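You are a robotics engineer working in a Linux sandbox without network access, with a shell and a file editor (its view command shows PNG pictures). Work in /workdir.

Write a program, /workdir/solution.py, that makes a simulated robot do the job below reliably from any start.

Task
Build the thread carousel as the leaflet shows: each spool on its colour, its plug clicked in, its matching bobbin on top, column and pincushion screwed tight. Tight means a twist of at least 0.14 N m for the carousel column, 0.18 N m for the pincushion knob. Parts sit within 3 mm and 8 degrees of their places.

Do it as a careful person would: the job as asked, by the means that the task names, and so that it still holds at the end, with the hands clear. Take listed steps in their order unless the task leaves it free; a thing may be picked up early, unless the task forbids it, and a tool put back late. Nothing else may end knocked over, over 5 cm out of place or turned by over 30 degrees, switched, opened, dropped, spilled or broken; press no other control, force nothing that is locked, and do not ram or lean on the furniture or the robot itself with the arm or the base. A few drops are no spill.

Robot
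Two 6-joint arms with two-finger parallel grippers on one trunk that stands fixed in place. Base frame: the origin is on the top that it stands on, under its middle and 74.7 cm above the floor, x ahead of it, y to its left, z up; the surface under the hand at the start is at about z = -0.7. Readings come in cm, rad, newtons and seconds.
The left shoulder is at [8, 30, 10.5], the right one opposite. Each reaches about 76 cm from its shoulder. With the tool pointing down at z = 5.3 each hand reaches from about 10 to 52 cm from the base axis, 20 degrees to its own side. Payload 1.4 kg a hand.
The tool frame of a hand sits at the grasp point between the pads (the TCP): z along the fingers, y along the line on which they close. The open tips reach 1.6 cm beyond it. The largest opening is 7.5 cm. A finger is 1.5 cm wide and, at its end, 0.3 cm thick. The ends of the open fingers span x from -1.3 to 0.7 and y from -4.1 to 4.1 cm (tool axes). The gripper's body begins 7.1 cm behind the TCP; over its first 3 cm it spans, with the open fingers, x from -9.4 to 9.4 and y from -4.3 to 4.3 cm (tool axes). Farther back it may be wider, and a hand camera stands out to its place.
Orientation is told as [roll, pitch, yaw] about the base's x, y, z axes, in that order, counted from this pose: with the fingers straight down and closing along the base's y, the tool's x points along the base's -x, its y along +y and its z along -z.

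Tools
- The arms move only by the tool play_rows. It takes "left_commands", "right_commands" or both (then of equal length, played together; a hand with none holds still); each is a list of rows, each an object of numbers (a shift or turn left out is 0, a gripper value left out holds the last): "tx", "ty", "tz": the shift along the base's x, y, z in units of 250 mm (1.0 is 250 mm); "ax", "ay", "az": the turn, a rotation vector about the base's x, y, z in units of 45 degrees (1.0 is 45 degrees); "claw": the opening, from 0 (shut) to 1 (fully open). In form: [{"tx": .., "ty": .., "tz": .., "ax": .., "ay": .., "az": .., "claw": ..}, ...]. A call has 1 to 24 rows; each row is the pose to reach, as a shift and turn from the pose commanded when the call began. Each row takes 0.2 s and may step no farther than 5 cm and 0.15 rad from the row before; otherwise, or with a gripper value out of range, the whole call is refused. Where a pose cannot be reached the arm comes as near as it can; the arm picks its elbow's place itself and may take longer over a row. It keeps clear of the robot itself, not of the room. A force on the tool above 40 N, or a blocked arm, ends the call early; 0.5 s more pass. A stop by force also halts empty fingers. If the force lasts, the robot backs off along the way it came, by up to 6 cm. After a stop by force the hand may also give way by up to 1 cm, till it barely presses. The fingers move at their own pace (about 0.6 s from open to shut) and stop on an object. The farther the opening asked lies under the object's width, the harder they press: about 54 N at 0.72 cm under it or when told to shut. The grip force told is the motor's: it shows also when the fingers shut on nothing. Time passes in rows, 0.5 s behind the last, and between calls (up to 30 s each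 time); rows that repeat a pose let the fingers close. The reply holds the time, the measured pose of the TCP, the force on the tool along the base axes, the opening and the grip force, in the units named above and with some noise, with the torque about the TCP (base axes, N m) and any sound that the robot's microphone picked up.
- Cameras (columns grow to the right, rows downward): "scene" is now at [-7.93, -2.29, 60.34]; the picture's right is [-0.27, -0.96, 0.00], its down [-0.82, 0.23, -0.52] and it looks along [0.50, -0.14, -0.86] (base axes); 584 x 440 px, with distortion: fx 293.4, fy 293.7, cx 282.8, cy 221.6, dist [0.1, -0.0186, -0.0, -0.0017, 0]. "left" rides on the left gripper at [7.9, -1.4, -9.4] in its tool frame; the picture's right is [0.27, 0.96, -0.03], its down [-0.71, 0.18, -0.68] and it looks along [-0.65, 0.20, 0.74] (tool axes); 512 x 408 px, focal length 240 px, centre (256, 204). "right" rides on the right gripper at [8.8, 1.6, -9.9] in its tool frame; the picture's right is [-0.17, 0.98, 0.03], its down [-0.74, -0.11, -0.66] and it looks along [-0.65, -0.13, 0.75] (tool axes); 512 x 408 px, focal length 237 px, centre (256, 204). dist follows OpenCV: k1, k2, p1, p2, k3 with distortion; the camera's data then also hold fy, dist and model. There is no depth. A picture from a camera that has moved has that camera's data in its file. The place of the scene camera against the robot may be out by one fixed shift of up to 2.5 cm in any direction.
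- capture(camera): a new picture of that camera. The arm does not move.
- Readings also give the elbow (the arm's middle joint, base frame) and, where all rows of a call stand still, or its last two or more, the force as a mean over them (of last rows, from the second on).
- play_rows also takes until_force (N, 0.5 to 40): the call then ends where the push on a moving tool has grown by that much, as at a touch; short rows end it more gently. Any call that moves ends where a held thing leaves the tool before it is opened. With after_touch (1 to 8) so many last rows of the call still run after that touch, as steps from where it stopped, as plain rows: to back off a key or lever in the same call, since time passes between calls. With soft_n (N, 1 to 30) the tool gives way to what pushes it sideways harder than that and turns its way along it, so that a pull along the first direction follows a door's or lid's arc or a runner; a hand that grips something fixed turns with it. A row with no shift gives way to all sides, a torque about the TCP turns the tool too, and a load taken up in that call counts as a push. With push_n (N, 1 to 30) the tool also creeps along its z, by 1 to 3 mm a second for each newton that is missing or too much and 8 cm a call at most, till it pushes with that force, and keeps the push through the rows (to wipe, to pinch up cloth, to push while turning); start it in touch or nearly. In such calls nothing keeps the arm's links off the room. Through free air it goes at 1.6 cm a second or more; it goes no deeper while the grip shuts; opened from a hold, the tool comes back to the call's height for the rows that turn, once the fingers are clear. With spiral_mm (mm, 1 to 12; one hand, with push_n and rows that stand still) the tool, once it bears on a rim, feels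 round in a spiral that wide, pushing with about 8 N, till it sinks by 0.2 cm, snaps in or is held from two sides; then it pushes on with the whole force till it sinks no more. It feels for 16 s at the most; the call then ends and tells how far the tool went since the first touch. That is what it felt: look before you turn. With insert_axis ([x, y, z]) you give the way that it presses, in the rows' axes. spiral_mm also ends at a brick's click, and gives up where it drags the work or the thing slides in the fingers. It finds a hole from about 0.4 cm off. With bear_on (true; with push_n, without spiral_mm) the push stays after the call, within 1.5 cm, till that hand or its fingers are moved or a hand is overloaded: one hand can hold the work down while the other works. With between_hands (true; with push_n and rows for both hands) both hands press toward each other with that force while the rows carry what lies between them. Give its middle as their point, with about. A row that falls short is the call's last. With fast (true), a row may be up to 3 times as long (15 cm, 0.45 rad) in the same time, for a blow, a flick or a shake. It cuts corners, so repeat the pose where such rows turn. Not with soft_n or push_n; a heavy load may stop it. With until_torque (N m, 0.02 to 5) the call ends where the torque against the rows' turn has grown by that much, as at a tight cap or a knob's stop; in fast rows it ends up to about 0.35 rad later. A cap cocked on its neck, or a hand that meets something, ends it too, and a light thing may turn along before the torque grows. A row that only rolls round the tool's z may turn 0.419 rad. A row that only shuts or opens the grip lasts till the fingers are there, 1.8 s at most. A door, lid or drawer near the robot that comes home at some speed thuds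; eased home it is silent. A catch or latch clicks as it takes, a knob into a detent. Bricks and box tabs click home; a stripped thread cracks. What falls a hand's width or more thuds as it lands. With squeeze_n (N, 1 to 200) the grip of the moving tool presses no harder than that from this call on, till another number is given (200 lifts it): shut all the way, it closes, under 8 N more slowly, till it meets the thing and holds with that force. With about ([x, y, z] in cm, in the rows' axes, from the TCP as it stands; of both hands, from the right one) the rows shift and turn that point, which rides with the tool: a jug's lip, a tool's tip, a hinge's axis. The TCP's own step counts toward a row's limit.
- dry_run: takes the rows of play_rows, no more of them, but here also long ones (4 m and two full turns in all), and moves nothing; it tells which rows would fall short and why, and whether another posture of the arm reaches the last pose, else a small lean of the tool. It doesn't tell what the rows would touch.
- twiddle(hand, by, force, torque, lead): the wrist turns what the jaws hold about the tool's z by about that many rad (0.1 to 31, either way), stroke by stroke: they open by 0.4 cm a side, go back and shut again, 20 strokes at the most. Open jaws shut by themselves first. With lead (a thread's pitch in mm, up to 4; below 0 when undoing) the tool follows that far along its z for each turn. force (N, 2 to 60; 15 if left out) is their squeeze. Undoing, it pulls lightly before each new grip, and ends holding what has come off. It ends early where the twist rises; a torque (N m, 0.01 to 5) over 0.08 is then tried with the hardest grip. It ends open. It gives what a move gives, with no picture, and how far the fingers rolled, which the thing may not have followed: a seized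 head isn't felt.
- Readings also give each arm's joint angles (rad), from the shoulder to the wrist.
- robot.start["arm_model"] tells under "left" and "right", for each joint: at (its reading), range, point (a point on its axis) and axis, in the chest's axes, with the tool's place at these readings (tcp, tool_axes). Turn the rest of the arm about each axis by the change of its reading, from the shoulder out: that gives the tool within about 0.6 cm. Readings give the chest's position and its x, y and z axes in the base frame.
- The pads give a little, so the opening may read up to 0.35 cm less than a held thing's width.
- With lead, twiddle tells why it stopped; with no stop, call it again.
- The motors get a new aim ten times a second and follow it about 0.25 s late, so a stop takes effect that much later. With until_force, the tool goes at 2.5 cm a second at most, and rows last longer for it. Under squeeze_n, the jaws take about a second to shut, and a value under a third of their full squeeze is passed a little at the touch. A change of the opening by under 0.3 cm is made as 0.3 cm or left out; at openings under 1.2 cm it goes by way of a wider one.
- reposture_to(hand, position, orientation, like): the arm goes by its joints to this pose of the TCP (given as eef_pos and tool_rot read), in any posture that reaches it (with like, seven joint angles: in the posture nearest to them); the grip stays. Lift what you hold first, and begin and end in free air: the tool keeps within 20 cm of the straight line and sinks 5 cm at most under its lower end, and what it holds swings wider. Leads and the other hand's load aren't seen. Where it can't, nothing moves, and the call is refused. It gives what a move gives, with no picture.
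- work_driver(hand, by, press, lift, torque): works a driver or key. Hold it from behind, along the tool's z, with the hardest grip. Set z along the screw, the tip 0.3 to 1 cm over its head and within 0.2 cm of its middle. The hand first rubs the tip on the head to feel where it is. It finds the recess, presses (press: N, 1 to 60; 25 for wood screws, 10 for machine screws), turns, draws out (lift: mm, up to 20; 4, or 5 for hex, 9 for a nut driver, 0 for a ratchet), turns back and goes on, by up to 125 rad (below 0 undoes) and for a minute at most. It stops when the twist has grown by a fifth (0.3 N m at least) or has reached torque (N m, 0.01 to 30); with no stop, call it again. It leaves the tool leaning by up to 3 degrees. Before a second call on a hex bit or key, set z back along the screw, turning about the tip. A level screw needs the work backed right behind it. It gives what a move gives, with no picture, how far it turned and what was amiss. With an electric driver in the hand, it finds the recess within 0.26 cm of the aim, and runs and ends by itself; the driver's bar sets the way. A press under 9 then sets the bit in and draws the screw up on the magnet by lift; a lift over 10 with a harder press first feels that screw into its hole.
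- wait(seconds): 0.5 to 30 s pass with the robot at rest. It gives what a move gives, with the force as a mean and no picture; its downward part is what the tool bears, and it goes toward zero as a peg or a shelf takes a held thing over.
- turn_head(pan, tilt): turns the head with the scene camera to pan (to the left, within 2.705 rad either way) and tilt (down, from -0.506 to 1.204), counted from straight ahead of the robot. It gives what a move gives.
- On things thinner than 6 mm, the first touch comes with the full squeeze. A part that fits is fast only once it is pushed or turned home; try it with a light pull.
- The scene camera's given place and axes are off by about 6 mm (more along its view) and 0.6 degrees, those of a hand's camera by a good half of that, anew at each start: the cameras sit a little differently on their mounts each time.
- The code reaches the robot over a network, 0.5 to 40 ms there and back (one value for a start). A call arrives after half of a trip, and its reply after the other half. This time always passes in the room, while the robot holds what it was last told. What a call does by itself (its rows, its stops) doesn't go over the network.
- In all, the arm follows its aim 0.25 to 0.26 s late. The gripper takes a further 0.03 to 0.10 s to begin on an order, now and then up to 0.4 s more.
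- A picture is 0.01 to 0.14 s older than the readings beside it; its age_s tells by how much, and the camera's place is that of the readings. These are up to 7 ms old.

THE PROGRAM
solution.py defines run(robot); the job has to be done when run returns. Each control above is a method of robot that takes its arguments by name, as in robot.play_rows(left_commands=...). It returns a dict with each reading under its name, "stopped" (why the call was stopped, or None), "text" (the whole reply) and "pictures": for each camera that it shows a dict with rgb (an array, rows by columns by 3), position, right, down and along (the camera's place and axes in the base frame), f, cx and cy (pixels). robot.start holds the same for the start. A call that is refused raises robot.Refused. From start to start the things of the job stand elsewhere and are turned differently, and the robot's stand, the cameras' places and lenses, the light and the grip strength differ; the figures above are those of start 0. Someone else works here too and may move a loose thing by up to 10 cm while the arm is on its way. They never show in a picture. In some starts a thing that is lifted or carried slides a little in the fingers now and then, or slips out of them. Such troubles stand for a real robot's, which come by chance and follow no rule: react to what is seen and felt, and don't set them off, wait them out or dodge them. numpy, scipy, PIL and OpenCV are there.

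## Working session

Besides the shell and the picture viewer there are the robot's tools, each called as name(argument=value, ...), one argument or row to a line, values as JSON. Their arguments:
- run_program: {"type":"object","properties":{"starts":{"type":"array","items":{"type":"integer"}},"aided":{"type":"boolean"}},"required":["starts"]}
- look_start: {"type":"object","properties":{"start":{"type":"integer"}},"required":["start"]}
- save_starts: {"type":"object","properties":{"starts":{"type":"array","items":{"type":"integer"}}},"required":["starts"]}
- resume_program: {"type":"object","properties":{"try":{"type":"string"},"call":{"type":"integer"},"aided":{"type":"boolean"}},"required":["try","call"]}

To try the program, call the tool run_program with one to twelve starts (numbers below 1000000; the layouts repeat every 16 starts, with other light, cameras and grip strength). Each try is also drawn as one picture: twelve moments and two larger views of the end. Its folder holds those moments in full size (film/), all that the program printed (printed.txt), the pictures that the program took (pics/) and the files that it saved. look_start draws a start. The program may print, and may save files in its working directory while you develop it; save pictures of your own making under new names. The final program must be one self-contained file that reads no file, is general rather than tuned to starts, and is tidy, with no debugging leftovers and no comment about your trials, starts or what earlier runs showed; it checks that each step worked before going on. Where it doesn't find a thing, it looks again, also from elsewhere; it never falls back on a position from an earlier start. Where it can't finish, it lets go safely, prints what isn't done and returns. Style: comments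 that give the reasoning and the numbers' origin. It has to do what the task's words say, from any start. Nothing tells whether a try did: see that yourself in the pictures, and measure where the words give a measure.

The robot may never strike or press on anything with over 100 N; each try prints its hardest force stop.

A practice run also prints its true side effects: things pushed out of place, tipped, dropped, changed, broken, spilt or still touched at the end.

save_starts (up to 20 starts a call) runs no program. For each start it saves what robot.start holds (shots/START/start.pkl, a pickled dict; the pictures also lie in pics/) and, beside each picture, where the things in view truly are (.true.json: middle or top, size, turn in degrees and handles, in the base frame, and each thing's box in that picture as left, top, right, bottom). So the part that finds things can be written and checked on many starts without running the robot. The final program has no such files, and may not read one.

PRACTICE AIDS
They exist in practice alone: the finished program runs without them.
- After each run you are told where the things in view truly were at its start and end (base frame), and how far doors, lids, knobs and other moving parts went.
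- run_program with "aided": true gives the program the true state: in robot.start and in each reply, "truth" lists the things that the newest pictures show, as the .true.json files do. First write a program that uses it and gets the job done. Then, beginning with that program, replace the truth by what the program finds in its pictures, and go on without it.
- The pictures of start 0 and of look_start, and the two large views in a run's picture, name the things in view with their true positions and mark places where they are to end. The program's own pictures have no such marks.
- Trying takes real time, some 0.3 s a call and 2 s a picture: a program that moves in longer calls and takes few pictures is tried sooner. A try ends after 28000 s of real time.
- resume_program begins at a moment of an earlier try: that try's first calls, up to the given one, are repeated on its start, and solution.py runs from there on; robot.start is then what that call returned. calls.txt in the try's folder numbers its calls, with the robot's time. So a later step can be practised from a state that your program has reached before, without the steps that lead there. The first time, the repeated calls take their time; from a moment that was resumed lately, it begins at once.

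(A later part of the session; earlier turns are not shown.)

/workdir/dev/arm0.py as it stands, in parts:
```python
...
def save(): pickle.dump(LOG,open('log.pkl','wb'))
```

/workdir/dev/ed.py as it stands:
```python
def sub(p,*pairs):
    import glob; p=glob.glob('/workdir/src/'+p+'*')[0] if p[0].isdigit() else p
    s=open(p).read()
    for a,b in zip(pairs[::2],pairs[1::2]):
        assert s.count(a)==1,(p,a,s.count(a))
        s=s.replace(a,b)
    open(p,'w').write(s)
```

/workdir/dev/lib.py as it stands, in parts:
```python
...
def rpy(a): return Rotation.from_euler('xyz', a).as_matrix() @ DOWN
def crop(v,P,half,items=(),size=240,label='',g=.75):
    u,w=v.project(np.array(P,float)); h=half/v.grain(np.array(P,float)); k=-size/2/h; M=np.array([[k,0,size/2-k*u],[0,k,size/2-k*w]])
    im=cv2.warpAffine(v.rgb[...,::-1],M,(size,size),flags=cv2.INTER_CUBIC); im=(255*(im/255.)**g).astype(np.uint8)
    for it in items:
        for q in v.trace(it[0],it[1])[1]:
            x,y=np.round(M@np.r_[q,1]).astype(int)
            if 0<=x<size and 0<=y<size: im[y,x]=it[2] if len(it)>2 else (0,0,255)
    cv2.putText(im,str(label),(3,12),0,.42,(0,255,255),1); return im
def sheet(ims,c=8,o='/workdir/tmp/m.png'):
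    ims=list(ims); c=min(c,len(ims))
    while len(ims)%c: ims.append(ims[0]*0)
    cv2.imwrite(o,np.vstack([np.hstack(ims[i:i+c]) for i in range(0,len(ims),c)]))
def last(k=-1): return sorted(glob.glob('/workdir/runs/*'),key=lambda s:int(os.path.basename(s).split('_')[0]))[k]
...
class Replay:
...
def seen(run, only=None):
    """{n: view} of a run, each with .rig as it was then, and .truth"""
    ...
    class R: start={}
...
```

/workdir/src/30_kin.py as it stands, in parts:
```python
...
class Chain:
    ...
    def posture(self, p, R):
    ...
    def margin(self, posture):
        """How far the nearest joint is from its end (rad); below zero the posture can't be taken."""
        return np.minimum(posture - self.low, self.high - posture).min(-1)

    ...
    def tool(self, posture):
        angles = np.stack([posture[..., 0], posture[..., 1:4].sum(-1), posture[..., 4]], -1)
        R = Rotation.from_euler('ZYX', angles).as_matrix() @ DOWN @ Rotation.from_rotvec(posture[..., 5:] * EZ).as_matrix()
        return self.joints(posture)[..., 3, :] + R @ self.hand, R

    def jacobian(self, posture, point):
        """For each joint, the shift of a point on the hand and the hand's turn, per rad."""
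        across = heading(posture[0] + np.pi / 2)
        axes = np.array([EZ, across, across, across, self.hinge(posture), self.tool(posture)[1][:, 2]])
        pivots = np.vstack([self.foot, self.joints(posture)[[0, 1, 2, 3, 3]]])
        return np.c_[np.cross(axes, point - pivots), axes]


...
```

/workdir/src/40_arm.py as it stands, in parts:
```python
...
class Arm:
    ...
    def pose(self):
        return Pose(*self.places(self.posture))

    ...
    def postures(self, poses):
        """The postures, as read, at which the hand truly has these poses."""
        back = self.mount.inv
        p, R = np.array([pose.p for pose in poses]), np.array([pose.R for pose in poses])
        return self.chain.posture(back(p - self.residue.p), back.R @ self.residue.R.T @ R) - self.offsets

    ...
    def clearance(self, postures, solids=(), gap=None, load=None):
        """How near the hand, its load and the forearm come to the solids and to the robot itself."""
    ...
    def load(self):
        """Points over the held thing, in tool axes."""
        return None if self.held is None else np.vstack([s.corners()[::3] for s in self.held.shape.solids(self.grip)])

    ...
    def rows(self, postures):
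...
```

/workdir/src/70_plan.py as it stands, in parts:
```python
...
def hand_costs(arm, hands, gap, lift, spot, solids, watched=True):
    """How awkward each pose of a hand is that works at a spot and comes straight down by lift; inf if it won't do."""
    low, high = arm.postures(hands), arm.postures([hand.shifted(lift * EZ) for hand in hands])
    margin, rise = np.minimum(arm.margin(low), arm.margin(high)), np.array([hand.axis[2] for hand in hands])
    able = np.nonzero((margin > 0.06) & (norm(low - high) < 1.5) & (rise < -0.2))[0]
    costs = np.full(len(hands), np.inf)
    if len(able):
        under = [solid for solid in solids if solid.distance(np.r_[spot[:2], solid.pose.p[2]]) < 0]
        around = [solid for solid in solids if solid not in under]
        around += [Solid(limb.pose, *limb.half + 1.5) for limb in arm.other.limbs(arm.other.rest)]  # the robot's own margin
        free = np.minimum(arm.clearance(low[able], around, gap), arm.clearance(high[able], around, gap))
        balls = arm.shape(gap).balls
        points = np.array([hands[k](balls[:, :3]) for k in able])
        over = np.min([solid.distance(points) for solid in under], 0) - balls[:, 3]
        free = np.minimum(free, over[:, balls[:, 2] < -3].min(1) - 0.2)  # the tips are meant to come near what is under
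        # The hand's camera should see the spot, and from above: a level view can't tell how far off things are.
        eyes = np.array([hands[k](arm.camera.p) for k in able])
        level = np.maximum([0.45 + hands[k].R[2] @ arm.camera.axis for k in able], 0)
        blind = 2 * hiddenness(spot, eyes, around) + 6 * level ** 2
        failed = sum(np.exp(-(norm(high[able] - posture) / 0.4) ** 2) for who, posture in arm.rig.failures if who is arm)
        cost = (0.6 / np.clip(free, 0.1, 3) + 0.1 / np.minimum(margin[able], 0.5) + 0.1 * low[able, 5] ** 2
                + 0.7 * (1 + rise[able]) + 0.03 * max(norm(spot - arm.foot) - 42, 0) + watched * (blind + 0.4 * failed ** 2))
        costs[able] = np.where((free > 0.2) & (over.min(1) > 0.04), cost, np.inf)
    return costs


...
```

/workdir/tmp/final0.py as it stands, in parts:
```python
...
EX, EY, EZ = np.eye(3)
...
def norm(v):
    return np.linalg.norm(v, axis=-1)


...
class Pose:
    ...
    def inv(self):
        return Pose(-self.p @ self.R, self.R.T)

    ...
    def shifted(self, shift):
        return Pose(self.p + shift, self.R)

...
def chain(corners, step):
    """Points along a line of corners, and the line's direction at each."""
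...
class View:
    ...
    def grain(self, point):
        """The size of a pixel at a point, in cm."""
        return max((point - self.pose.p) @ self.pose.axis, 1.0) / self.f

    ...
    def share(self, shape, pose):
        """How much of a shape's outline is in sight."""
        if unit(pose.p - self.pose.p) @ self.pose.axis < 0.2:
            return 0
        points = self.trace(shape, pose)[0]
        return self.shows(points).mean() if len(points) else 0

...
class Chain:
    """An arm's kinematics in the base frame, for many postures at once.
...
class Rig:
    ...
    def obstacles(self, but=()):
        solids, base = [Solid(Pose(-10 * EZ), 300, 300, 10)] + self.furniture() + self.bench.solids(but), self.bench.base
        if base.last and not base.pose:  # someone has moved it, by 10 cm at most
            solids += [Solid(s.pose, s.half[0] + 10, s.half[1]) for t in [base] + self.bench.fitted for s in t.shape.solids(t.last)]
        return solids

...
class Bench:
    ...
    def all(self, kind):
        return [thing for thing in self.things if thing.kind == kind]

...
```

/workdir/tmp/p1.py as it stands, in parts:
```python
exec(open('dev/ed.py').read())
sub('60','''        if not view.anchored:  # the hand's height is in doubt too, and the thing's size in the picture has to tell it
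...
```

```bash
cd /workdir; cat > dev/f <<'E'
#!/bin/bash
# f RUN FROM TO [exclude]
awk -v a=$2 -v b=$3 '{n=substr($1,2)+0} n>=a&&n<=b' /workdir/runs/$1/notes.txt | grep -vE "perch |${4:-CHECKPOINTX}" | sed 's/  */ /g' | cut -c1-${W:-150}
E
chmod +x dev/f; dev/f 040_start213 40 100 'painted (red|yel|gre|blu|dish|knob|block)|pale'; echo; grep -nE "SETBACK" runs/040_start20[168]/notes.txt | cut -c1-120
```

```text
[53 52s] join [0. 0. 0.] [1. 0.33 0.3 ]
[53 52s] painted base 0.929
[53 52s] painted column 0.762
[53 52s] CHECKPOINT 53 column
[53 52s] plan column 3.339 right 0.846 0.579 110.0 0.0 [ 20.78 -13.36 1.55]
[58 79s] follow column 0.791 [ 0.01 0.01 -0. ] 0.019 True
[60 82s] settle 0 [ 0.01 -0.02 -0.05] [-1.0, 0.2, -0.7]
[61 82s] follow column 0.797 [ 0.01 -0. -0. ] 0.071 True
[63 86s] settle 0 [-0.02 -0.03 -0.09] [-0.3, 1.1, -1.9]
[63 86s] at grasp [ 0.02 0.04 -0.09]
[64 87s] gap 2.37 54.4
[69 92s] grip column 0.707 0.707 [0.05 0. 0.06] [ 0.04 0.55 -0.1 ] 2.37
[70 96s] settle 0 [-0.03 0.08 -0.07] [0.2, -2.8, -0.5]
[77 103s] follow column 0.825 [ 0.31 -0.06 -0.02] 0.125 True
[77 103s] plan column 1.826 right 0.708 1.118 60.0 0.0 None
[81 108s] follow column 0.737 [0.01 0.03 0. ] 0.049 True
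[83 111s] settle 0 [-0.07 -0.05 0.02] [-0.7, 0.6, -1.4]
[84 111s] follow column 0.648 [-0. 0.04 -0. ] 0.011 True
[86 114s] settle 0 [-0.05 -0.03 0.02] [0.1, -0.6, -0.3]
[86 114s] at grasp [-0.02 -0.06 0.02]
[87 116s] gap 2.39 54.4
[90 117s] reply play_rows stopped in row 11 (right hand): the held thing left the tool; the commanded pose is now the measured one {'stopped in row 11
[90 120s] SETBACK the column slipped out of the fingers
[93 122s] reply play_rows None {'heard': 'thud'}
[96 128s] carousel 0.027 [-0.23 -0.73 -0. ] [ 0. 0.01 -0.51] True
[96 128s] SETBACK the carousel is not where it was
[99 131s] painted base 0.941
[99 131s] SEEK base 1 [39.45 -3.49 -0. ] [ 0. -0. 1.] [33.74 -0.7 -0. ]

runs/040_start201/notes.txt:30:[62 100s] SETBACK the column slipped out of the fingers
runs/040_start206/notes.txt:339:[469 756s] SETBACK the plug is not where it was
runs/040_start206/notes.txt:465:[617 964s] SETBACK the right arm stopped: stopped in row 3 (right hand): the force on th
runs/040_start208/notes.txt:513:[674 1088s] SETBACK the thimble is not where it was
```

View /workdir/runs/040_start213/film.png

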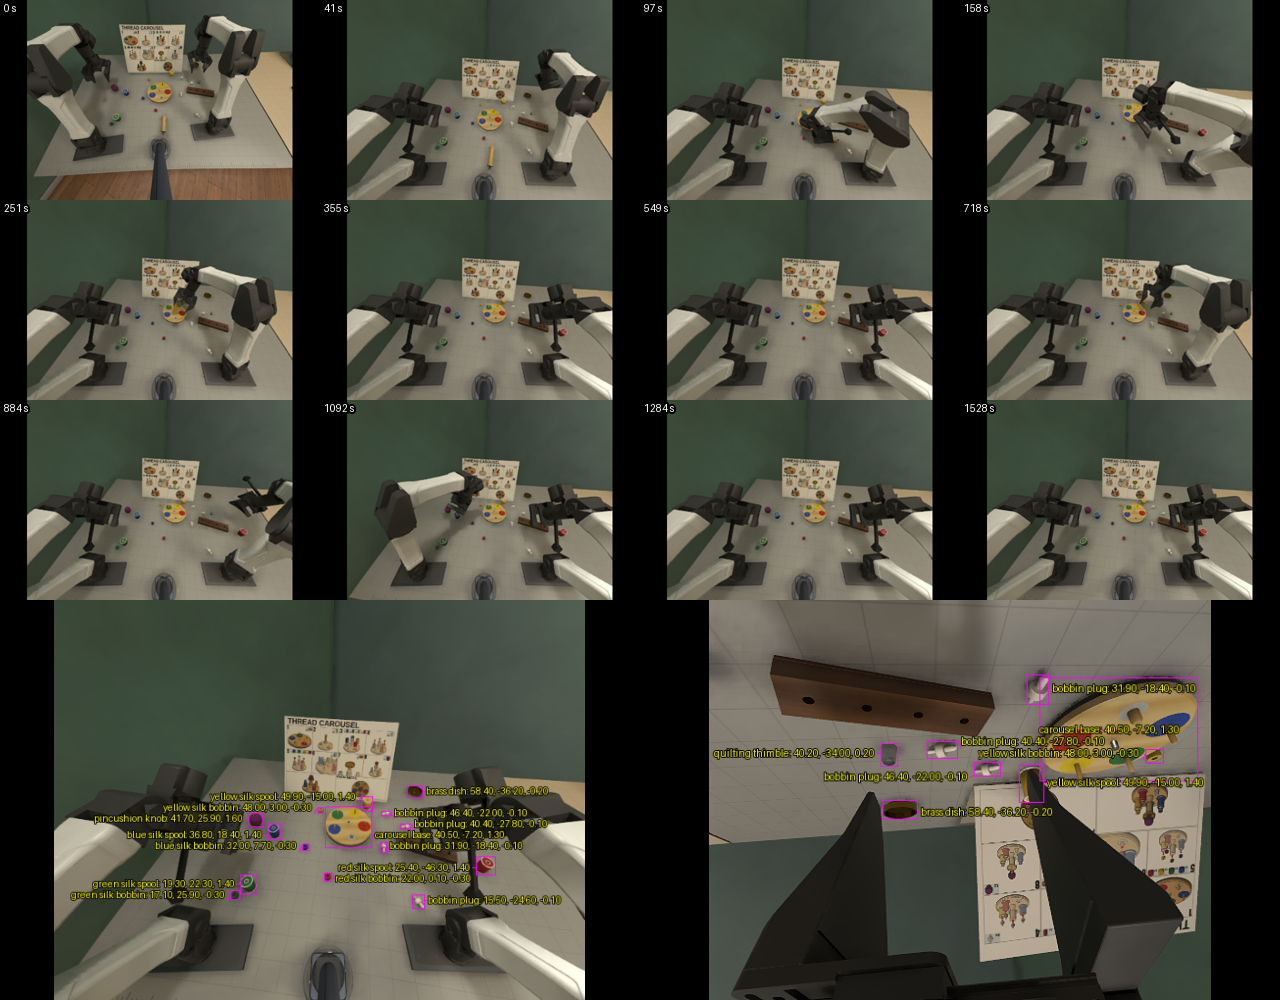

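```bash
cd /workdir && cat > dev/slips.py <<'E'
exec(open('/workdir/dev/lib.py').read())
for run in sys.argv[1:]:
    if 'slipped out' not in open(run+'/notes.txt').read(): continue
    st,calls=load(run); state=dict(st); t0=0
    for i,(n,k,r) in enumerate(calls):
        if isinstance(r,str) or n!='play_rows': continue
        side='left' if 'left_commands' in k else 'right'; rows=k[side+'_commands']
        if rows[-1].get('claw')==0 and state[side+'_gripper_force']<5: t0=r['clock']; p0=np.array(r[side+'_eef_pos'])
        if r['stopped'] and 'left the tool' in r['stopped'] and len(rows)>3:
            P=np.array(state[side+'_eef_pos'])+25*np.array([[w['tx'],w['ty'],w['tz']] for w in rows]); j=int(r['stopped'].split('row ')[1].split()[0])
            print(run[5:],i+1,side,'after grip %.1f'%(r['clock']-t0),'row',j,'of',len(rows),'pick',p0,'at',r[side+'_eef_pos'],'v',(P[j-1]-P[max(j-2,0)])/.2,'dur %.1f'%(r['clock']-state['clock']),r.get('heard'))
        state.update(r)
E
python3 dev/slips.py runs/03[357]_* runs/040_* | sed 's/  */ /g'; sed -n 1,330p src/40_arm.py
```

```text
033_start77 92 right after grip 3.2 row 6 of 18 pick [ 37.07 -42.11 1.22] at [39.13, -30.96, 7.11] v [ 0.61 12.94 4.61] dur 2.1 None
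033_start80 59 right after grip 2.7 row 5 of 14 pick [ 39.16 -27.72 1.67] at [37.44, -21.6, 12.58] v [-9.97 18.53 -1.89] dur 1.6 None
037_start102 813 left after grip 3.2 row 5 of 9 pick [17.87 3.01 1.83] at [28.01, 6.26, 13.8] v [11.86 7.95 12.11] dur 2.0 None
037_start114 80 left after grip 3.1 row 6 of 24 pick [10.44 15.72 1.81] at [14.21, 14.58, 10.4] v [ 3.55 -0.18 7.29] dur 2.0 None
037_start95 67 right after grip 3.6 row 7 of 21 pick [ 25.07 -29.03 1.84] at [23.68, -23.8, 5.59] v [-0.06 6.88 0.57] dur 2.7 None
040_start201 62 right after grip 3.8 row 9 of 9 pick [ 16.61 -18.83 1.85] at [33.99, -35.44, 4.58] v [ 2.37 -6.16 -1.28] dur 2.9 None
040_start213 90 right after grip 4.2 row 11 of 23 pick [ 21.36 -16.56 1.42] at [22.84, -10.57, 9.38] v [2.76 3.6 2.77] dur 3.1 None

# ---------------------------------------------------------------- an arm

class Setback(Exception):
    """A step didn't work out; the caller looks again and starts it anew."""


class NoWay(Setback):
    """The arm can't get there; it hasn't moved."""


class CutShort(Setback):
    """The robot ended a move early."""


STIFFNESS = np.array([80, 80, 80, 10, 10, 10])  # N m for each rad that a joint is behind its aim
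MAST = np.array([-8.0, 0, 58])  # the top of the head camera's mast, which rises from the base frame's origin


def hiddenness(spots, eyes, solids):
    """For lines of sight: 0 if one passes the solids by 1.2 cm, up to 1.5 if it goes through one."""
    points = np.linspace(spots, eyes, 12)[1:-1]
    return np.clip(1.2 - np.min([solid.distance(points) for solid in solids], (0, 1)), 0, 1.5)


class Arm:
    """Moves one hand by its true pose on the mat.

    The readings are off by how the arm is mounted and by a fixed angle in each joint (mount and offsets, fitted to
    the pictures), and by some play and sag (residue, taken from the latest picture).
    """

    def __init__(self, rig, side):
        start = rig.robot.start
        self.rig, self.side = rig, side
        self.inward = 1 if side == 'right' else -1  # the sense of a bearing toward the other arm
        self.chain = Chain(start['arm_model'][side], np.array(start['chest position']))
        self.home = self.posture
        self.aim = self.reading  # rows count from the pose last commanded, which the robot doesn't tell
        self.sure = False  # whether that guess has been checked
        self.mount, self.offsets, self.residue = rig.stand, np.zeros(6), Pose()
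        self.records = []  # postures as read, each with the hand's pose as seen
        self.camera = self.reading.inv @ View(start['pictures'][side]).pose
        self.shapes = {}
        self.held, self.grip, self.planned = None, None, None  # the thing in the fingers; its pose in tool axes, true and meant

    def value(self, name):
        return self.rig.state[f'{self.side}_{name}']

    @property
    def other(self):
        return next(arm for arm in self.rig.arms if arm is not self)

    @property
    def gap(self):
        return self.value('finger_gap')

    @property
    def reading(self):
        return Pose(self.value('eef_pos'), Rotation.from_euler('xyz', self.value('tool_rot')).as_matrix() @ DOWN)

    @property
    def posture(self):
        reading = self.reading
        return self.chain.posture(reading.p, reading.R)

    @property
    def pose(self):
        return Pose(*self.places(self.posture))

    @property
    def foot(self):
        return self.mount(self.chain.foot)

    def places(self, postures):
        """The hand's true place and axes at postures as read."""
        p, R = self.chain.tool(postures + self.offsets)
        return self.mount(p) + self.residue.p, self.residue.R @ self.mount.R @ R

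    def postures(self, poses):
        """The postures, as read, at which the hand truly has these poses."""
        back = self.mount.inv
        p, R = np.array([pose.p for pose in poses]), np.array([pose.R for pose in poses])
        return self.chain.posture(back(p - self.residue.p), back.R @ self.residue.R.T @ R) - self.offsets

    def margin(self, postures):
        return np.minimum(self.chain.margin(postures), self.chain.margin(postures + self.offsets))

    def shape(self, gap=None):
        gap = round(self.gap if gap is None else gap, 1)
        if gap not in self.shapes:
            self.shapes[gap] = HandShape(gap, self.camera)
        return self.shapes[gap]

    # ---- clearance

    def limbs(self, posture=None):
        """The arm as solids, for the other one to keep clear of: its links, then its hand."""
        posture = self.posture if posture is None else posture
        shoulder, elbow, wrist, hub = self.mount(self.chain.joints(posture))
        hand, hinge = Pose(*self.places(posture)), self.mount.R @ self.chain.hinge(posture)
        return [Solid.rod(shoulder, elbow, 4.5), Solid.rod(elbow, wrist, 6), Solid.rod(wrist, hub, 4),
                Solid.rod(hub, hub + 6 * hinge, 3.5), Solid.rod(hub, hand((-4.4, 0, -11)), 3.5),
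                Solid.rod(hand((-2, 0, -12)), hand(self.camera.p), 2.4),
                Solid(hand @ Pose((-4, 0, -6.5)), 5.4, self.gap / 2 + 4, 4),
                Solid(hand @ Pose((-1.7, 0, -0.5)), 2.4, self.gap / 2 + 1, 2.1)]

    def clearance(self, postures, solids=(), gap=None, load=None):
        """How near the hand, its load and the forearm come to the solids and to the robot itself."""
        balls = self.shape(gap).balls
        if load is not None:
            balls = np.vstack([balls, np.c_[load, np.zeros(len(load))]])
        shoulder, elbow, wrist, hub = self.chain.joints(postures).swapaxes(0, 1)
        forearm = np.stack([hub + 5.5 * self.chain.hinge(postures), *np.linspace(wrist, elbow, 4)], 1)
        radii = np.r_[balls[:, 3], 4, 4, 5, 6, 6]

        def spread(p, R, forearm):
            return np.concatenate([p[:, None] + balls[:, :3] @ R.transpose(0, 2, 1), forearm], 1)

        # The robot guards its own body by the readings. These sizes are where dry_run draws the line.
        hand, link = spread(*self.chain.tool(postures), forearm[:, :1]), unit(elbow - shoulder)[:, None]
        body = [Solid(Pose(self.chain.foot), 4.1, 10.6, 6.5), Solid(Pose(), 6.2, 4), Solid.rod(0 * MAST, MAST, 3.7)]
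        spokes = hand - shoulder[:, None]
        along = np.clip((spokes * link).sum(2), 0, self.chain.lengths[0])[..., None]
        gaps = [norm(spokes - along * link) - 3.2, norm(spokes) - 4.1] + [solid.distance(hand) for solid in body]
        nearest = (np.min(gaps, 0) - radii[:-4]).min(1)
        p, R = self.places(postures)
        points = spread(p, R, self.mount(forearm))
        for solid in solids:
            rows = np.minimum(solid.distance(p - 7 * R[:, :, 2]) - 15, solid.distance(points[:, -4]) - 32) < nearest
            if rows.any():
                nearest[rows] = np.minimum(nearest[rows], (solid.distance(points[rows]) - radii).min(1))
        return nearest

    def load(self):
        """Points over the held thing, in tool axes."""
        return None if self.held is None else np.vstack([s.corners()[::3] for s in self.held.shape.solids(self.grip)])

    # ---- moving

    def rows(self, postures):
        p, R = self.chain.tool(np.array(postures))
        turns = turn_of(R @ self.aim.R.T)
        for before, vector in zip(turns, turns[1:]):  # the robot blends the vectors, so they must not flip at half a turn
            if norm(vector - before) > np.pi:
                vector -= 2 * np.pi * unit(vector)
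        moves = np.c_[(p - self.aim.p) / 25, turns / (45 * DEG)]
        return [dict(zip(('tx', 'ty', 'tz', 'ax', 'ay', 'az'), move)) for move in moves.tolist()]

    def play(self, postures, gap=None, **options):
        """Commands postures, one a row. Where a move is cut short, the robot counts anew from where both hands are."""
        for first in range(0, len(postures), 24):
            batch = postures[first:first + 24]
            rows = self.rows(batch)
            if gap is not None:
                rows[1:] = [dict(row, claw=float(np.clip(gap / WIDEST, 0, 1))) for row in rows[1:]]
            reply = self.rig.call('play_rows', **{f'{self.side}_commands': rows}, **options)
            trouble = reply['stopped'] or next((reply[key] for key in reply if 'out of reach' in key), None)
            self.aim = Pose(*self.chain.tool(batch[-1]))
            for arm in self.rig.arms if trouble else ():
                arm.aim, arm.sure = arm.reading, False
            if self.held and self.gap < 0.15:
                thing, self.held = self.held, None
                thing.last = Pose((*self.pose.p[:2], thing.last.p[2]), thing.last.R)
                raise Setback(f'the {thing} slipped out of the fingers')
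            if trouble:
                raise CutShort(f'the {self.side} arm stopped: {trouble}')

    def paced(self, stops, pace=1.0):
        """Postures along straight lines in joint space, no farther apart than a row may step (5 cm, 0.15 rad)."""
        postures = []
        for a, b in zip(stops, stops[1:]):
            p, R = self.chain.tool(np.linspace(a, b, 13))
            angle = norm(turn_of(R[1:] @ R[:-1].transpose(0, 2, 1))).max()
            count = int(12 * max(norm(np.diff(p, axis=0)).max() / 4.5, angle / 0.14) / pace) + 1
            postures += list(np.linspace(a, b, count + 1)[1:])
        return np.array(postures)

    @property
    def aimed(self):
        return self.chain.posture(self.aim.p, self.aim.R)

    def routes(self, start, goal):
        """Ways to try, as postures to pass: straight, lifted from the shoulder, by the rest posture, then by chance."""
        def lifted(posture, by):
            return posture - by * np.eye(6)[1]

        def drawn_in(posture, roll):
            return np.r_[posture[0], self.rest[1:5], roll]

        yield []
        for by in (0.12, 0.25, 0.4, -0.25, 0.6, -0.5):
            yield [lifted((start + goal) / 2, by)]
            yield [lifted(start, by), lifted(goal, by)]
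        yield [drawn_in(start, start[5]), drawn_in(goal, goal[5])]
        chance = np.random.default_rng(0)
        for wide in np.linspace(0.15, 0.7, 120):
            yield [lifted(end, wide / 2) + wide * chance.normal(size=6) * [0.5, 0.5, 0.7, 0.7, 0.7, 1] for end in (start, goal)]

    def travel(self, goal, gap=None):
        """Takes the arm to a posture by a way that keeps 2 cm from everything, or what its two ends allow."""
        start, load, solids = self.aimed, self.load(), self.rig.obstacles() + self.other.limbs()
        if gap and gap < self.gap - 0.15:  # the fingers close first and open last, so that the hand travels narrow
            self.play([start] * 2, gap)
        if self.other.held is not None:
            solids += self.other.held.shape.solids(self.other.pose @ self.other.grip)
        ends = self.clearance(np.array([start, goal]), solids, load=load)
        best = (-FAR, None)
        for stops in self.routes(start, goal) if ends[1] > -0.5 else ():
            stops = [start, *(np.clip(stop, self.chain.low + 0.05, self.chain.high - 0.05) for stop in stops), goal]
            way = self.paced(stops, 0.4)
            gone = np.cumsum(norm(np.diff(self.chain.tool(np.vstack([start, way]))[0], axis=0)))
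            wanted = np.minimum(2.0, np.minimum(ends[0] + 0.15 * gone, ends[1] + 0.15 * (gone[-1] - gone)) - 0.3)
            spare = (self.clearance(way, solids, load=load) - wanted).min()
            if spare > max(best[0], -1.0) and self.can_do(way[np.linspace(0, len(way) - 1, min(len(way), 24)).astype(int)]):
                best = (spare, stops)
            if best[0] >= 0:
                break
        if best[1] is None:
            raise NoWay(f'the {self.side} arm finds no free way')
        way = [start, *self.paced(best[1])]
        self.play([*way[:-1], goal + 0.3 * (way[-2] - goal), goal])  # the last step is split, to come in gently
        if gap and gap > self.gap + 0.15:
            self.play([goal] * 2, gap)
        if not self.sure:  # in free air, the hand comes to rest at the commanded pose
            self.shake_down([goal])
            self.aim, self.sure = self.reading, True

    def can_do(self, postures):
        """Asks the robot, which knows its own body better than the solids here."""
        try:
            reply = self.rig.robot.dry_run(**{f'{self.side}_commands': self.rows(postures)})
        except self.rig.robot.Refused:
            return False
        return not any('fall short' in key for key in reply)

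    @property
    def rest(self):
        """Drawn back and raised, the hand over the arm's own part of the mat."""
        return np.array([0.15 * self.inward, -2.25, 2.0, -0.25, 0, 0])

    def park(self):
        if norm(self.aimed - self.rest) > 0.08:
            with contextlib.suppress(NoWay):  # the other arm then has to get round it
                self.travel(self.rest)

    def line(self, goal, step=1.5):
        """Postures along the straight line to a pose."""
        start = self.pose
        if start.angle_to(goal) > 0.5:
            raise Setback('a short move would turn the hand farther than was planned')
        count = int(max(norm(goal.p - start.p) / step, start.angle_to(goal) / 0.09)) + 1
        postures = self.postures([start.toward(goal, (k + 1) / count) for k in range(count)])
        return np.clip(postures, self.chain.low, self.chain.high - 0.025)

    @property
    def dead_band(self):
        """How far friction holds each joint short of its aim (rad), as read after slow moves. It grows with the load."""
        reach = norm((self.chain.joints(self.aimed)[3] - self.chain.foot)[:2])
        return np.array([0.006, 0.004 + 0.00033 * reach, 0.011, 0.011, 0.011, 0.009])

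    def track(self, postures, **options):
        """Passes through postures, each joint aimed ahead by what its friction holds it back."""
        lead = 0.8 * self.dead_band * np.tanh(np.diff(np.vstack([self.posture, postures]), axis=0) / 0.002)
        aims = np.clip(postures + lead, self.chain.low, self.chain.high)
        self.play(self.paced([self.aimed, *aims], 3 if options.get('fast') else 1), **options)

    def glide(self, goal, step=1.5):
        self.track(self.line(goal, step))

    def draw_up(self, height):
        """Raises the hand, and where the arm's own foot is in the way, takes it outward too."""
        out = unit((self.pose.p - self.foot) * [1, 1, 0])
        goals = [self.pose.shifted(height * unit(EZ + slant * out)) for slant in (0, 0.4, 1, 2.5, -0.5)]
        self.glide(next((goal for goal in goals if self.can_do(self.line(goal, 0.8))), goals[0]), 0.8)

    def follow(self, poses, **options):
        self.track(self.postures(poses[1:]), **options)

    def push(self, posture, force):
        """Bears down with a force (N) on what the hand touches at a posture: each joint is aimed ahead by its share."""
        aim = posture - force * self.chain.jacobian(posture, self.chain.tool(posture)[0])[:, 2] / 100 / STIFFNESS
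        self.play(self.paced([*np.linspace(self.aimed, aim, 4), *self.shiver([aim, aim], 0.8, 0.4)]))

    def drift(self, point):
        """The level direction in which a point of the hand gives way when it is pressed down on something."""
        shifts = self.chain.jacobian(self.posture, self.mount.inv(point))[:, :3]
        return unit(self.mount.R @ (shifts[:, 2] / STIFFNESS @ shifts) * [1, 1, 0])

    def twist(self):
        """The clockwise twist on what the hand grips (N m): the mean of the torque told and of what the roll joint's lag
        behind its aim amounts to. Both hold about 0.08 N m of the joint's own friction."""
        return (self.value('moment')[2] + STIFFNESS[5] * (self.aimed - self.posture)[5] / -self.pose.axis[2]) / 2 - 0.08

    def shiver(self, postures, first, last):
        """Aims that swing about the postures by so many dead bands. This keeps each joint in the middle of its band,
        and the fingertips some 0.7 mm from their aim instead of 5. Neighbouring joints swing against each other."""
        size = np.linspace(first, last, len(postures)) * (-1.0) ** np.arange(len(postures))
        for share in (1, 0.5, 0):  # less where the robot would take the swing for running into itself
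            aims = postures + share * np.outer(size, self.dead_band * [1, 1, -1, 1, -1, 1])
            if self.clearance(aims).min() > 1 or self.can_do(aims[-24:]):
                break
        if share < 1: note('SHIVER', share)
        return [*aims, postures[-1]]

    def shake_down(self, postures):
        self.play(self.paced([self.aimed, *postures[:-1], *self.shiver([postures[-1]] * 11, 2.2, 0.8)]))

    def settle(self, goal):
        """Brings the hand exactly to a nearby pose. A small miss is mostly chance, a large one mostly the load's sag."""
        postures, miss = self.line(goal), FAR
        for _ in range(3):
            self.shake_down(postures)
            before, miss = miss, norm((self.reading.p - self.aim.p) * [1, 1, 0.6])
            note('settle', _, self.reading.p - self.aim.p, self.value('ft_force'))
            if miss > 0.8 * before > 0.2:  # no better, so it rests on something
                self.sure = False
                break
            self.aim, postures = self.aim.toward(self.reading, np.clip(3 * miss, 0.3, 0.85)), postures[-1:]
            if miss < 0.14:
                break

    def sink(self, goal, stir=0.0):
        """Creeps straight to a pose, or round it at a radius."""
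        circle = stir * heading(np.arange(10) * 36 * DEG)
        postures = self.postures([goal.shifted(shift) for shift in circle] + [goal]) if stir else self.line(goal, 0.14)
        lead = 0.2 * self.dead_band * np.tanh((postures[-1] - self.posture) / 0.005)
        self.play(self.paced([self.aimed, *self.shiver([*(postures + lead), postures[-1], postures[-1]], 1.6, 1.3)]))

    def fingers(self, gap, squeeze=None):
```

```bash
cd /workdir && dev/f 040_start206 596 645 'settle|sighted'; echo; dev/f 040_start206 455 482 'settle|sighted'; echo; dev/f 040_start208 666 700 'settle|sighted|height'
```

```text
[602 943s] follow green bobbin 0.853 [-0.01 -0. 0. ] 0.0 True
[606 949s] follow green bobbin 0.818 [-0. -0.01 0. ] 0.0 True
[610 958s] at grasp [0.19 0.09 0.07]
[611 959s] gap 1.94 55.9
[616 962s] carousel 0.755 [-0.04 -0.02 0.08] [-0.18 -0.18 -0.11] True
[616 962s] grip green bobbin 0.775 0.774 [-0.04 -0.01 -0.03] [ 0.3 0.63 -0.11] 1.94
[616 962s] align 0.0 [ 0.55 -0.04 2.04] [-0.01 0. 1. ] 
[617 962s] reply play_rows stopped in row 3 (right hand): the force on the tool passed its limit at 40 N (the readings are from after the stop); the c
[617 964s] SETBACK the right arm stopped: stopped in row 3 (right hand): the force on the tool passed its limit at 40 N (the readings are from after t
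[629 978s] grip green bobbin 0.66 0.66 [-0.02 -0. -0.02] [ 0.1 -1.03 -0.05] 1.94
[639 991s] carousel 0.763 [0.01 0.03 0.06] [ 0.05 -0.11 -0.03] True
[639 991s] height column 0.687 -0.027
[639 991s] height green plug 0.655 0.044
[639 991s] height blue plug 0.687 0.02
[639 991s] height red bobbin 0.819 0.015
[639 991s] height yellow bobbin 0.708 0.033
[639 991s] CHECKPOINT 639 green bobbin
[645 998s] follow green bobbin 0.606 [-0.17 -0.2 0. ] 0.0 True
[645 998s] plan green bobbin 1.263 left 0.448 0.814 -20.0 0.0 None

[455 733s] carousel 0.74 [0. 0.05 0.09] [-0.14 0.01 -0.02] True
[455 733s] height green plug 0.606 0.625
[459 742s] push 12 0.38 [5.3, -4.3, 13.6] [-0.08 0.06 -0.37] []
[460 744s] push 17 0.38 [-1.4, 0.5, 15.1] [-0.24 0.11 -0.65] []
[461 744s] reply play_rows None {'heard': 'snap'}
[461 746s] push 22 0.38 [0.7, 0.0, 17.5] [-0.27 0.09 -1.17] ['snap']
[465 750s] carousel 0.707 [-0. -0.01 0.07] [-0.13 -0.04 0.07] True
[465 750s] height green plug 0.721 0.076
[465 750s] CHECKPOINT 465 blue plug
[469 756s] follow plug 0.093 [-0.93 -0.81 -0. ] 124.188 True
[469 756s] SETBACK the plug is not where it was
[476 761s] carousel 0.798 [-0.01 -0.03 0.09] [-0.1 -0.27 0.06] True
[476 761s] height column 0.716 -0.009
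[476 761s] height blue spool 0.832 -0.045
[476 761s] height red plug 0.678 0.061
[476 761s] height yellow plug 0.0 -0.0
[481 766s] carousel 0.796 [0.03 0. 0.03] [ 0.18 -0.29 0.26] True
[481 766s] height yellow plug 0.702 0.056
[481 766s] height green plug 0.601 0.048
[481 766s] CHECKPOINT 481 blue plug

[666 1081s] lower 0 [-0.01 0.14 0.08] 0.25 [-0.7, -1.9, -1.4]
[669 1083s] carousel 0.721 [-0.03 0.01 0.02] [ 0.21 0.14 -0.22] True
[669 1083s] CHECKPOINT 669 thimble
[674 1088s] follow thimble 0.256 [-0.35 0.74 -0.15] 125.239 True
[674 1088s] SETBACK the thimble is not where it was
[677 1091s] carousel 0.771 [-0. 0.04 -0.01] [-0.05 0.05 0.11] True
[677 1091s] CHECKPOINT 677 thimble
[680 1093s] pale thimble 0.814 1
[683 1095s] follow thimble 0.661 [-0.02 -0.03 0. ] 0.0 True
[683 1095s] SEEK thimble 1 [51.99 4.74 1. ] [0. 0. 1.] [52.66 10. 1. ]
[683 1095s] plan thimble 1.678 right 0.891 0.786 -30.0 0.0 None
[687 1101s] follow thimble 0.578 [-0.02 0.01 -0. ] 0.0 True
[691 1107s] follow thimble 0.706 [-0. 0.01 0. ] 0.0 True
[695 1116s] at grasp [-0.12 0.13 -0.05]
[696 1118s] gap 1.76 54.4
```

```bash
cd /workdir && cat > tmp/a.py <<'E'
exec(open('dev/lib.py').read())
st,calls=load('runs/040_start206')
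for i in range(612,630):
    n,k,r=calls[i-1]
    if n=='play_rows':
        side='left' if 'left_commands' in k else 'right'
        print(i,side,len(k[side+'_commands']),r[side+'_eef_pos'],r[side+'_ft_force'],r[side+'_moment'],r[side+'_joint angles'],r['stopped'] and r['stopped'][:30])
v=seen('runs/040_start206',[616])[616]; a=v.arm; rig=v.rig
print(a.posture, a.pose.axis, a.clearance(a.posture[None],rig.obstacles()),a.clearance(a.postures([a.pose.shifted(-2*EZ)]),rig.obstacles()), a.margin(a.posture[None]))
J=a.chain.jacobian(a.posture,a.chain.tool(a.posture)[0]); print(np.linalg.svd(J*[.01,.01,.01,1,1,1])[1]*100)
E
python3 tmp/a.py; grep -E "^\[60[0-9].*plan" runs/040_start206/notes.txt; sed -n 1,80p src/30_kin.py
```

```text
612 right 3 [50.08, -3.89, 3.57] [-8.2, -4.0, -3.1] [0.06, -0.13, -0.01] [0.531, 0.836, 0.0, 0.998, 0.946, 1.531, -0.11] None
615 right 7 [44.38, 2.78, 12.47] [-12.6, -11.2, -7.0] [0.07, -0.17, -0.06] [0.702, 0.838, 0.0, 0.641, 1.278, 1.506, -0.183] None
617 right 13 [44.14, 2.62, 9.95] [-0.3, -0.2, -0.4] [-0.03, 0.0, -0.01] [0.702, 0.827, 0.0, 0.757, 1.208, 1.508, -0.182] stopped in row 3 (right hand):
619 left 5 [23.16, 27.46, 17.68] [-2.5, 0.9, -6.0] [0.0, -0.12, 0.0] [0.154, -0.628, 0.0, 2.07, 1.215, 1.578, 0.002] None
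621 right 6 [42.09, 0.62, 7.57] [7.6, 4.7, 6.1] [0.04, 0.34, -0.02] [0.7, 0.997, 0.0, 0.529, 1.482, 1.511, -0.183] None
623 left 3 [23.23, 27.42, 14.17] [0.4, 0.7, 3.1] [0.01, 0.19, -0.01] [0.152, -0.679, 0.0, 2.236, 1.089, 1.574, 0.002] None
624 left 12 [23.29, 27.37, 14.01] [-0.5, 0.2, -1.4] [-0.03, -0.03, 0.0] [0.147, -0.681, 0.0, 2.244, 1.079, 1.567, -0.002] None
627 right 13 [23.56, -5.38, 4.84] [-1.0, -1.3, 1.6] [-0.01, 0.02, -0.08] [0.949, -0.021, 0.0, 2.159, 0.62, 1.578, 0.033] None
628 right 12 [23.52, -5.57, 4.3] [0.9, 1.8, -0.3] [0.05, -0.02, -0.03] [0.951, -0.005, 0.0, 2.164, 0.616, 1.585, 0.037] None
[ 0.7  -0.73  0.4  -0.05  0.06 -0.18] [ 0.19  0.31 -0.93] [2.65] [0.68] [0.09]
[181.21 146.47 101.35  35.37  32.32   4.06]

# ---------------------------------------------------------------- the robot's geometry

class Chain:
    """An arm's kinematics in the base frame, for many postures at once.

    A posture is (bearing, shoulder, elbow, wrist, side tilt, roll): the joint readings, but counted from the
    geometric zero and in one sense for both arms. Shoulder, elbow and wrist add up to the hand's pitch.
    """

    def __init__(self, model, chest):
        real = [0, 1, 3, 4, 5, 6]  # the model's third joint is a dummy
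        points, axes = np.array(model['point'])[real] + chest, np.array(model['axis'])[real]
        tool = Pose(np.array(model['tcp']) + chest, Rotation.from_matrix(np.array(model['tool_axes']).T).as_matrix())
        hub = points[5] + tool.axis * ((points[4] - points[5]) @ tool.axis)  # where the last two axes meet
        self.foot = points[0] * [1, 1, 0]
        self.hand = (tool.p - hub) @ tool.R
        out = unit((hub - self.foot) * [1, 1, 0])
        flat = [complex((p - self.foot) @ out, p[2]) for p in (*points[1:4], hub)]
        self.shoulder, self.lengths = flat[0], np.abs(np.diff(flat))
        across = np.cross(EZ, out)
        sense = np.sign((axes * [EZ, across, across, across, out, tool.axis]).sum(1))
        ends = (np.array(model['range'])[real] - np.array(model['at'])[real, None]) * sense[:, None]
        self.low, self.high = self.posture(tool.p, tool.R) + np.sort(ends).T
        self.low[2] = 0.3  # an elbow straighter than this hardly steers the reach
        self.low[4], self.high[4] = -1.3, 1.3  # beyond this, wrist and roll are nearly the same axis

    def posture(self, p, R):
        upper, fore, wrist = self.lengths
        hub, z = p - R @ self.hand - self.foot, R[..., 2]
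        bearing = np.arctan2(hub[..., 1], hub[..., 0])
        out = heading(bearing)
        pitch = np.arctan2(-(z * out).sum(-1), -z[..., 2])
        side = np.arcsin(np.clip((z * heading(bearing + np.pi / 2)).sum(-1), -1, 1))
        hinge = out * np.cos(pitch)[..., None] - EZ * np.sin(pitch)[..., None]
        roll = np.arctan2((R[..., 1] * hinge).sum(-1), -(R[..., 0] * hinge).sum(-1))
        span = norm(hub[..., :2]) + 1j * hub[..., 2] + 1j * wrist * np.exp(-1j * pitch) - self.shoulder
        elbow = np.arccos(np.clip((np.abs(span) ** 2 - upper ** 2 - fore ** 2) / (2 * upper * fore), -1, 1))
        shoulder = -np.angle(span) - np.angle(upper + fore * np.exp(1j * elbow))
        return np.stack([bearing, shoulder, elbow, pitch - shoulder - elbow, side, roll], -1)

    def margin(self, posture):
        """How far the nearest joint is from its end (rad); below zero the posture can't be taken."""
        return np.minimum(posture - self.low, self.high - posture).min(-1)

    def joints(self, posture):
        """The places of shoulder, elbow, wrist and hub."""
        links = self.lengths * np.exp(-1j * np.cumsum(posture[..., 1:4], -1)) * [1, 1, -1j]
        flat = self.shoulder + np.cumsum(np.concatenate([0 * links[..., :1], links], -1), -1)
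        return self.foot + flat.real[..., None] * heading(posture[..., :1]) + flat.imag[..., None] * EZ

    def hinge(self, posture):
        """The axis of the side tilt."""
        pitch = posture[..., 1:4].sum(-1)[..., None]
        return heading(posture[..., 0]) * np.cos(pitch) - EZ * np.sin(pitch)

    def tool(self, posture):
        angles = np.stack([posture[..., 0], posture[..., 1:4].sum(-1), posture[..., 4]], -1)
        R = Rotation.from_euler('ZYX', angles).as_matrix() @ DOWN @ Rotation.from_rotvec(posture[..., 5:] * EZ).as_matrix()
        return self.joints(posture)[..., 3, :] + R @ self.hand, R

    def jacobian(self, posture, point):
        """For each joint, the shift of a point on the hand and the hand's turn, per rad."""
        across = heading(posture[0] + np.pi / 2)
        axes = np.array([EZ, across, across, across, self.hinge(posture), self.tool(posture)[1][:, 2]])
        pivots = np.vstack([self.foot, self.joints(posture)[[0, 1, 2, 3, 3]]])
        return np.c_[np.cross(axes, point - pivots), axes]


WIDEST, TIP = 7.5, 1.6  # the largest opening; how far the tips reach beyond the TCP
# A finger in tool axes, y counted outward from its pad: the outline that its own camera sees, and three cross-sections.
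FINGER_OUTLINE = np.array([(-4.67, 0.19, -3), (-0.75, 0, 1.57), (0.5, 0, 1.6), (0.57, 0.26, 1.62), (0.57, 0.91, -1.85),
                           (0.68, 2.5, -4.1)])
FINGER = np.array([[(-0.75, 0, TIP), (0.52, 0, TIP), (0.57, 0.28, TIP), (-0.75, 0.28, TIP)],
                   [(-3.7, 0.14, -1.85), (0.52, 0, -1.85), (0.57, 0.91, -1.85), (-3.7, 0.9, -1.85)],
                   [(-8.6, 0.35, -7.1), (1.0, 0, -7.1), (1.0, 4.3, -6.5), (-8.6, 3.4, -7.1)]])
RAIL = np.array(list(itertools.product((-9.4, 1.4), (-5.0, 5.0), (-7.0, -10.1))))  # the gripper's body


def pair(points, gap):
```

View /workdir/runs/040_start206/v0616.jpg

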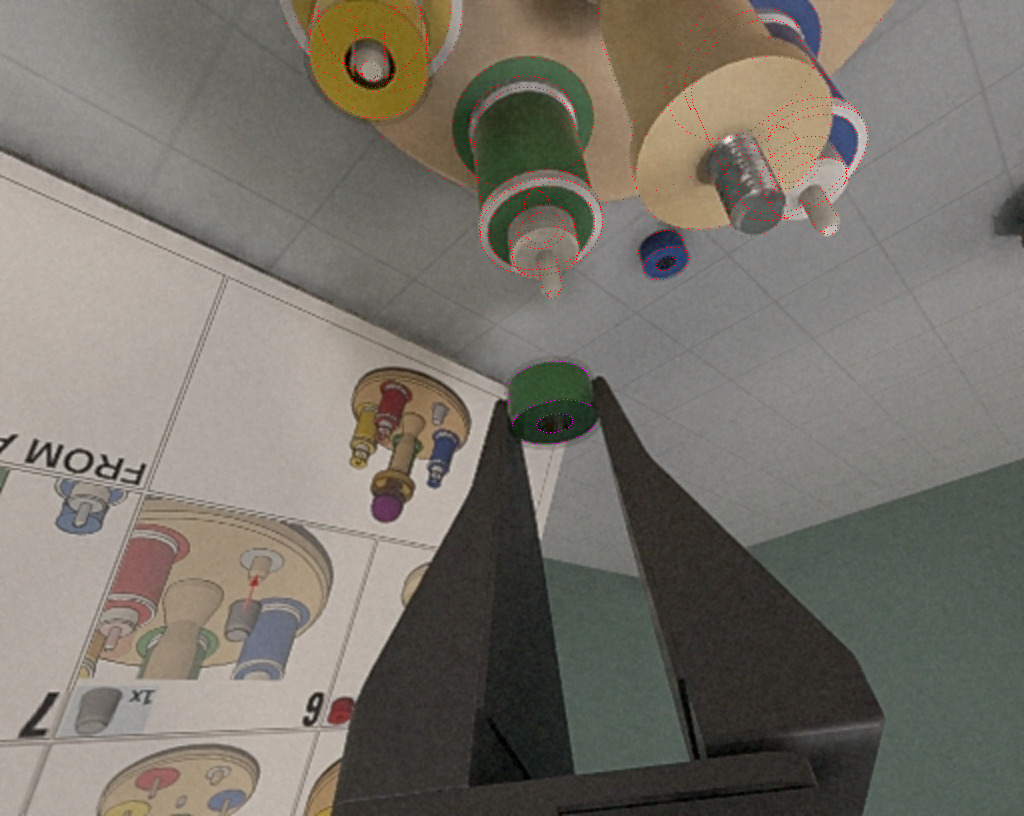

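```bash
cd /workdir && cat > tmp/a.py <<'E'
exec(open('dev/lib.py').read())
out=[]
for run in sorted(glob.glob('runs/037_*')+glob.glob('runs/040_*')):
    st,calls=load(run); C={s:Chain(st['arm_model'][s],np.array(st['chest position'])) for s in ('left','right')}; e0={'left':1,'right':1}
    for i,(n,k,r) in enumerate(calls):
        if n!='play_rows' or isinstance(r,str): continue
        s='left' if 'left_commands' in k else 'right'; q=C[s].posture(np.array(r[s+'_eef_pos']),rpy(r[s+'_tool_rot'])); rows=k[s+'_commands']
        z=np.diff([w['tz'] for w in rows]); shiv=len(z)>6 and (z[-5:]*z[-6:-1]<0).all()
        out.append((q[2],e0[s],shiv,norm(r[s+'_ft_force']),int(run.split('start')[1]),i+1,r[s+'_eef_pos'][2])); e0[s]=q[2]
A=np.array(out); np.save('tmp/elb.npy',A)
for lo in np.arange(.3,1,.1):
    m=(A[:,0]>lo)&(A[:,0]<=lo+.1); s=A[:,2]>0
    print('%.1f'%lo,'moves',(m&~s).sum(),'F',np.percentile(A[m&~s,3],[50,100]) if (m&~s).any() else '','shivers',(m&s).sum(),sorted(set(A[m&s,4].astype(int).tolist())))
print(C['left'].lengths)
E
python3 tmp/a.py
```

```text
0.3 moves 4 F [ 5.67 18.25] shivers 0 []
0.4 moves 25 F [11.4  19.02] shivers 7 [94, 206]
0.5 moves 53 F [11.22 18.89] shivers 15 [94, 99, 102, 104, 200, 203, 206, 214]
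0.6 moves 87 F [ 7.55 18.83] shivers 76 [89, 94, 99, 100, 102, 104, 200, 201, 203, 208, 214]
0.7 moves 140 F [ 8.48 20.15] shivers 111 [89, 94, 97, 99, 100, 101, 102, 104, 200, 201, 204, 205, 206, 208, 214]
0.8 moves 526 F [ 5.98 18.87] shivers 322 [89, 94, 95, 97, 99, 100, 101, 104, 106, 114, 200, 201, 202, 204, 205, 206, 207, 208]
0.9 moves 739 F [ 5.47 18.53] shivers 301 [89, 91, 94, 95, 97, 99, 100, 101, 102, 104, 106, 114, 200, 201, 202, 203, 204, 205, 206, 207, 208, 214]
[26.4  25.23  7.4 ]
```

```bash
cd /workdir && cat > tmp/p.py <<'E'
exec(open('dev/ed.py').read())
sub('30', """    def posture(self, p, R):
""", '''    def posture(self, p, R, bent=0.0):
        """The posture for a pose. With the elbow kept bent by so much, the hand falls short of one that is too far."""
''', "/ (2 * upper * fore), -1, 1))", "/ (2 * upper * fore), -1, np.cos(bent)))")
sub('40', "back.R @ self.residue.R.T @ R) - self.offsets", "back.R @ self.residue.R.T @ R, self.chain.low[2]) - self.offsets")
sub('70', """        cost = (0.6 / np.clip(free, 0.1, 3) + 0.1 / np.minimum(margin[able], 0.5) + 0.1 * low[able, 5] ** 2
""", """        stretched = 4 * np.maximum(0.65 - high[able, 2], 0)  # near a straight elbow, friction reads as a great force
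        cost = (0.6 / np.clip(free, 0.1, 3) + 0.1 / np.minimum(margin[able], 0.5) + 0.1 * low[able, 5] ** 2 + stretched
""")
E
python3 tmp/p.py; cat > tmp/a.py <<'E'
exec(open('dev/lib.py').read())
ims=[]
for run,n,kind in (('040_start206',469,'plug'),('040_start208',674,'thimble')):
    V=seen('runs/'+run,[n,*range(60)]); v=V[n]; t=[t for t in v.rig.bench.all(kind) if not t.pose][0]
    print(run,v.rig.stand.inv(t.last.p)); ims.append(crop(v,t.last.p,5,[(t.shape,t.last)],label=n,size=200))
    W=sorted((w for w in V.values() if w.n<60 and w.share(t.shape,t.last)>.5),key=lambda w:w.grain(t.last.p))[:5]
    ims+=[crop(w,t.last.p,5,[(t.shape,t.last)],label=w.n,size=200) for w in W]+[ims[0]*0]*(5-len(W))
sheet(ims,6)
E
python3 tmp/a.py; grep -hE "pale|SEEK" runs/040_start20[68]/notes.txt | cut -c1-100 | head -20
```

```text
040_start206 [13.06  2.49 -0.23]
040_start208 [51.52 -0.93  0.14]
[53 53s] pale thimble 0.771 1
[53 53s] pale plug 0.731 2
[53 53s] pale plug 0.844 4
[53 53s] pale plug 0.814 5
[53 53s] pale plug 0.773 10
[486 772s] pale plug 0.822 2
[489 774s] SEEK plug 1 [14.33 12.38  0.85] [ 0.31  0.94 -0.1 ] [10.49  7.16  0.85]
[46 49s] pale plug 0.793 4
[46 49s] pale thimble 0.685 5
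[46 49s] pale plug 0.728 7
[46 49s] pale plug 0.754 9
[46 49s] pale plug 0.759 10
[680 1093s] pale thimble 0.814 1
[683 1095s] SEEK thimble 1 [51.99  4.74  1.  ] [0. 0. 1.] [52.66 10.    1.  ]
```

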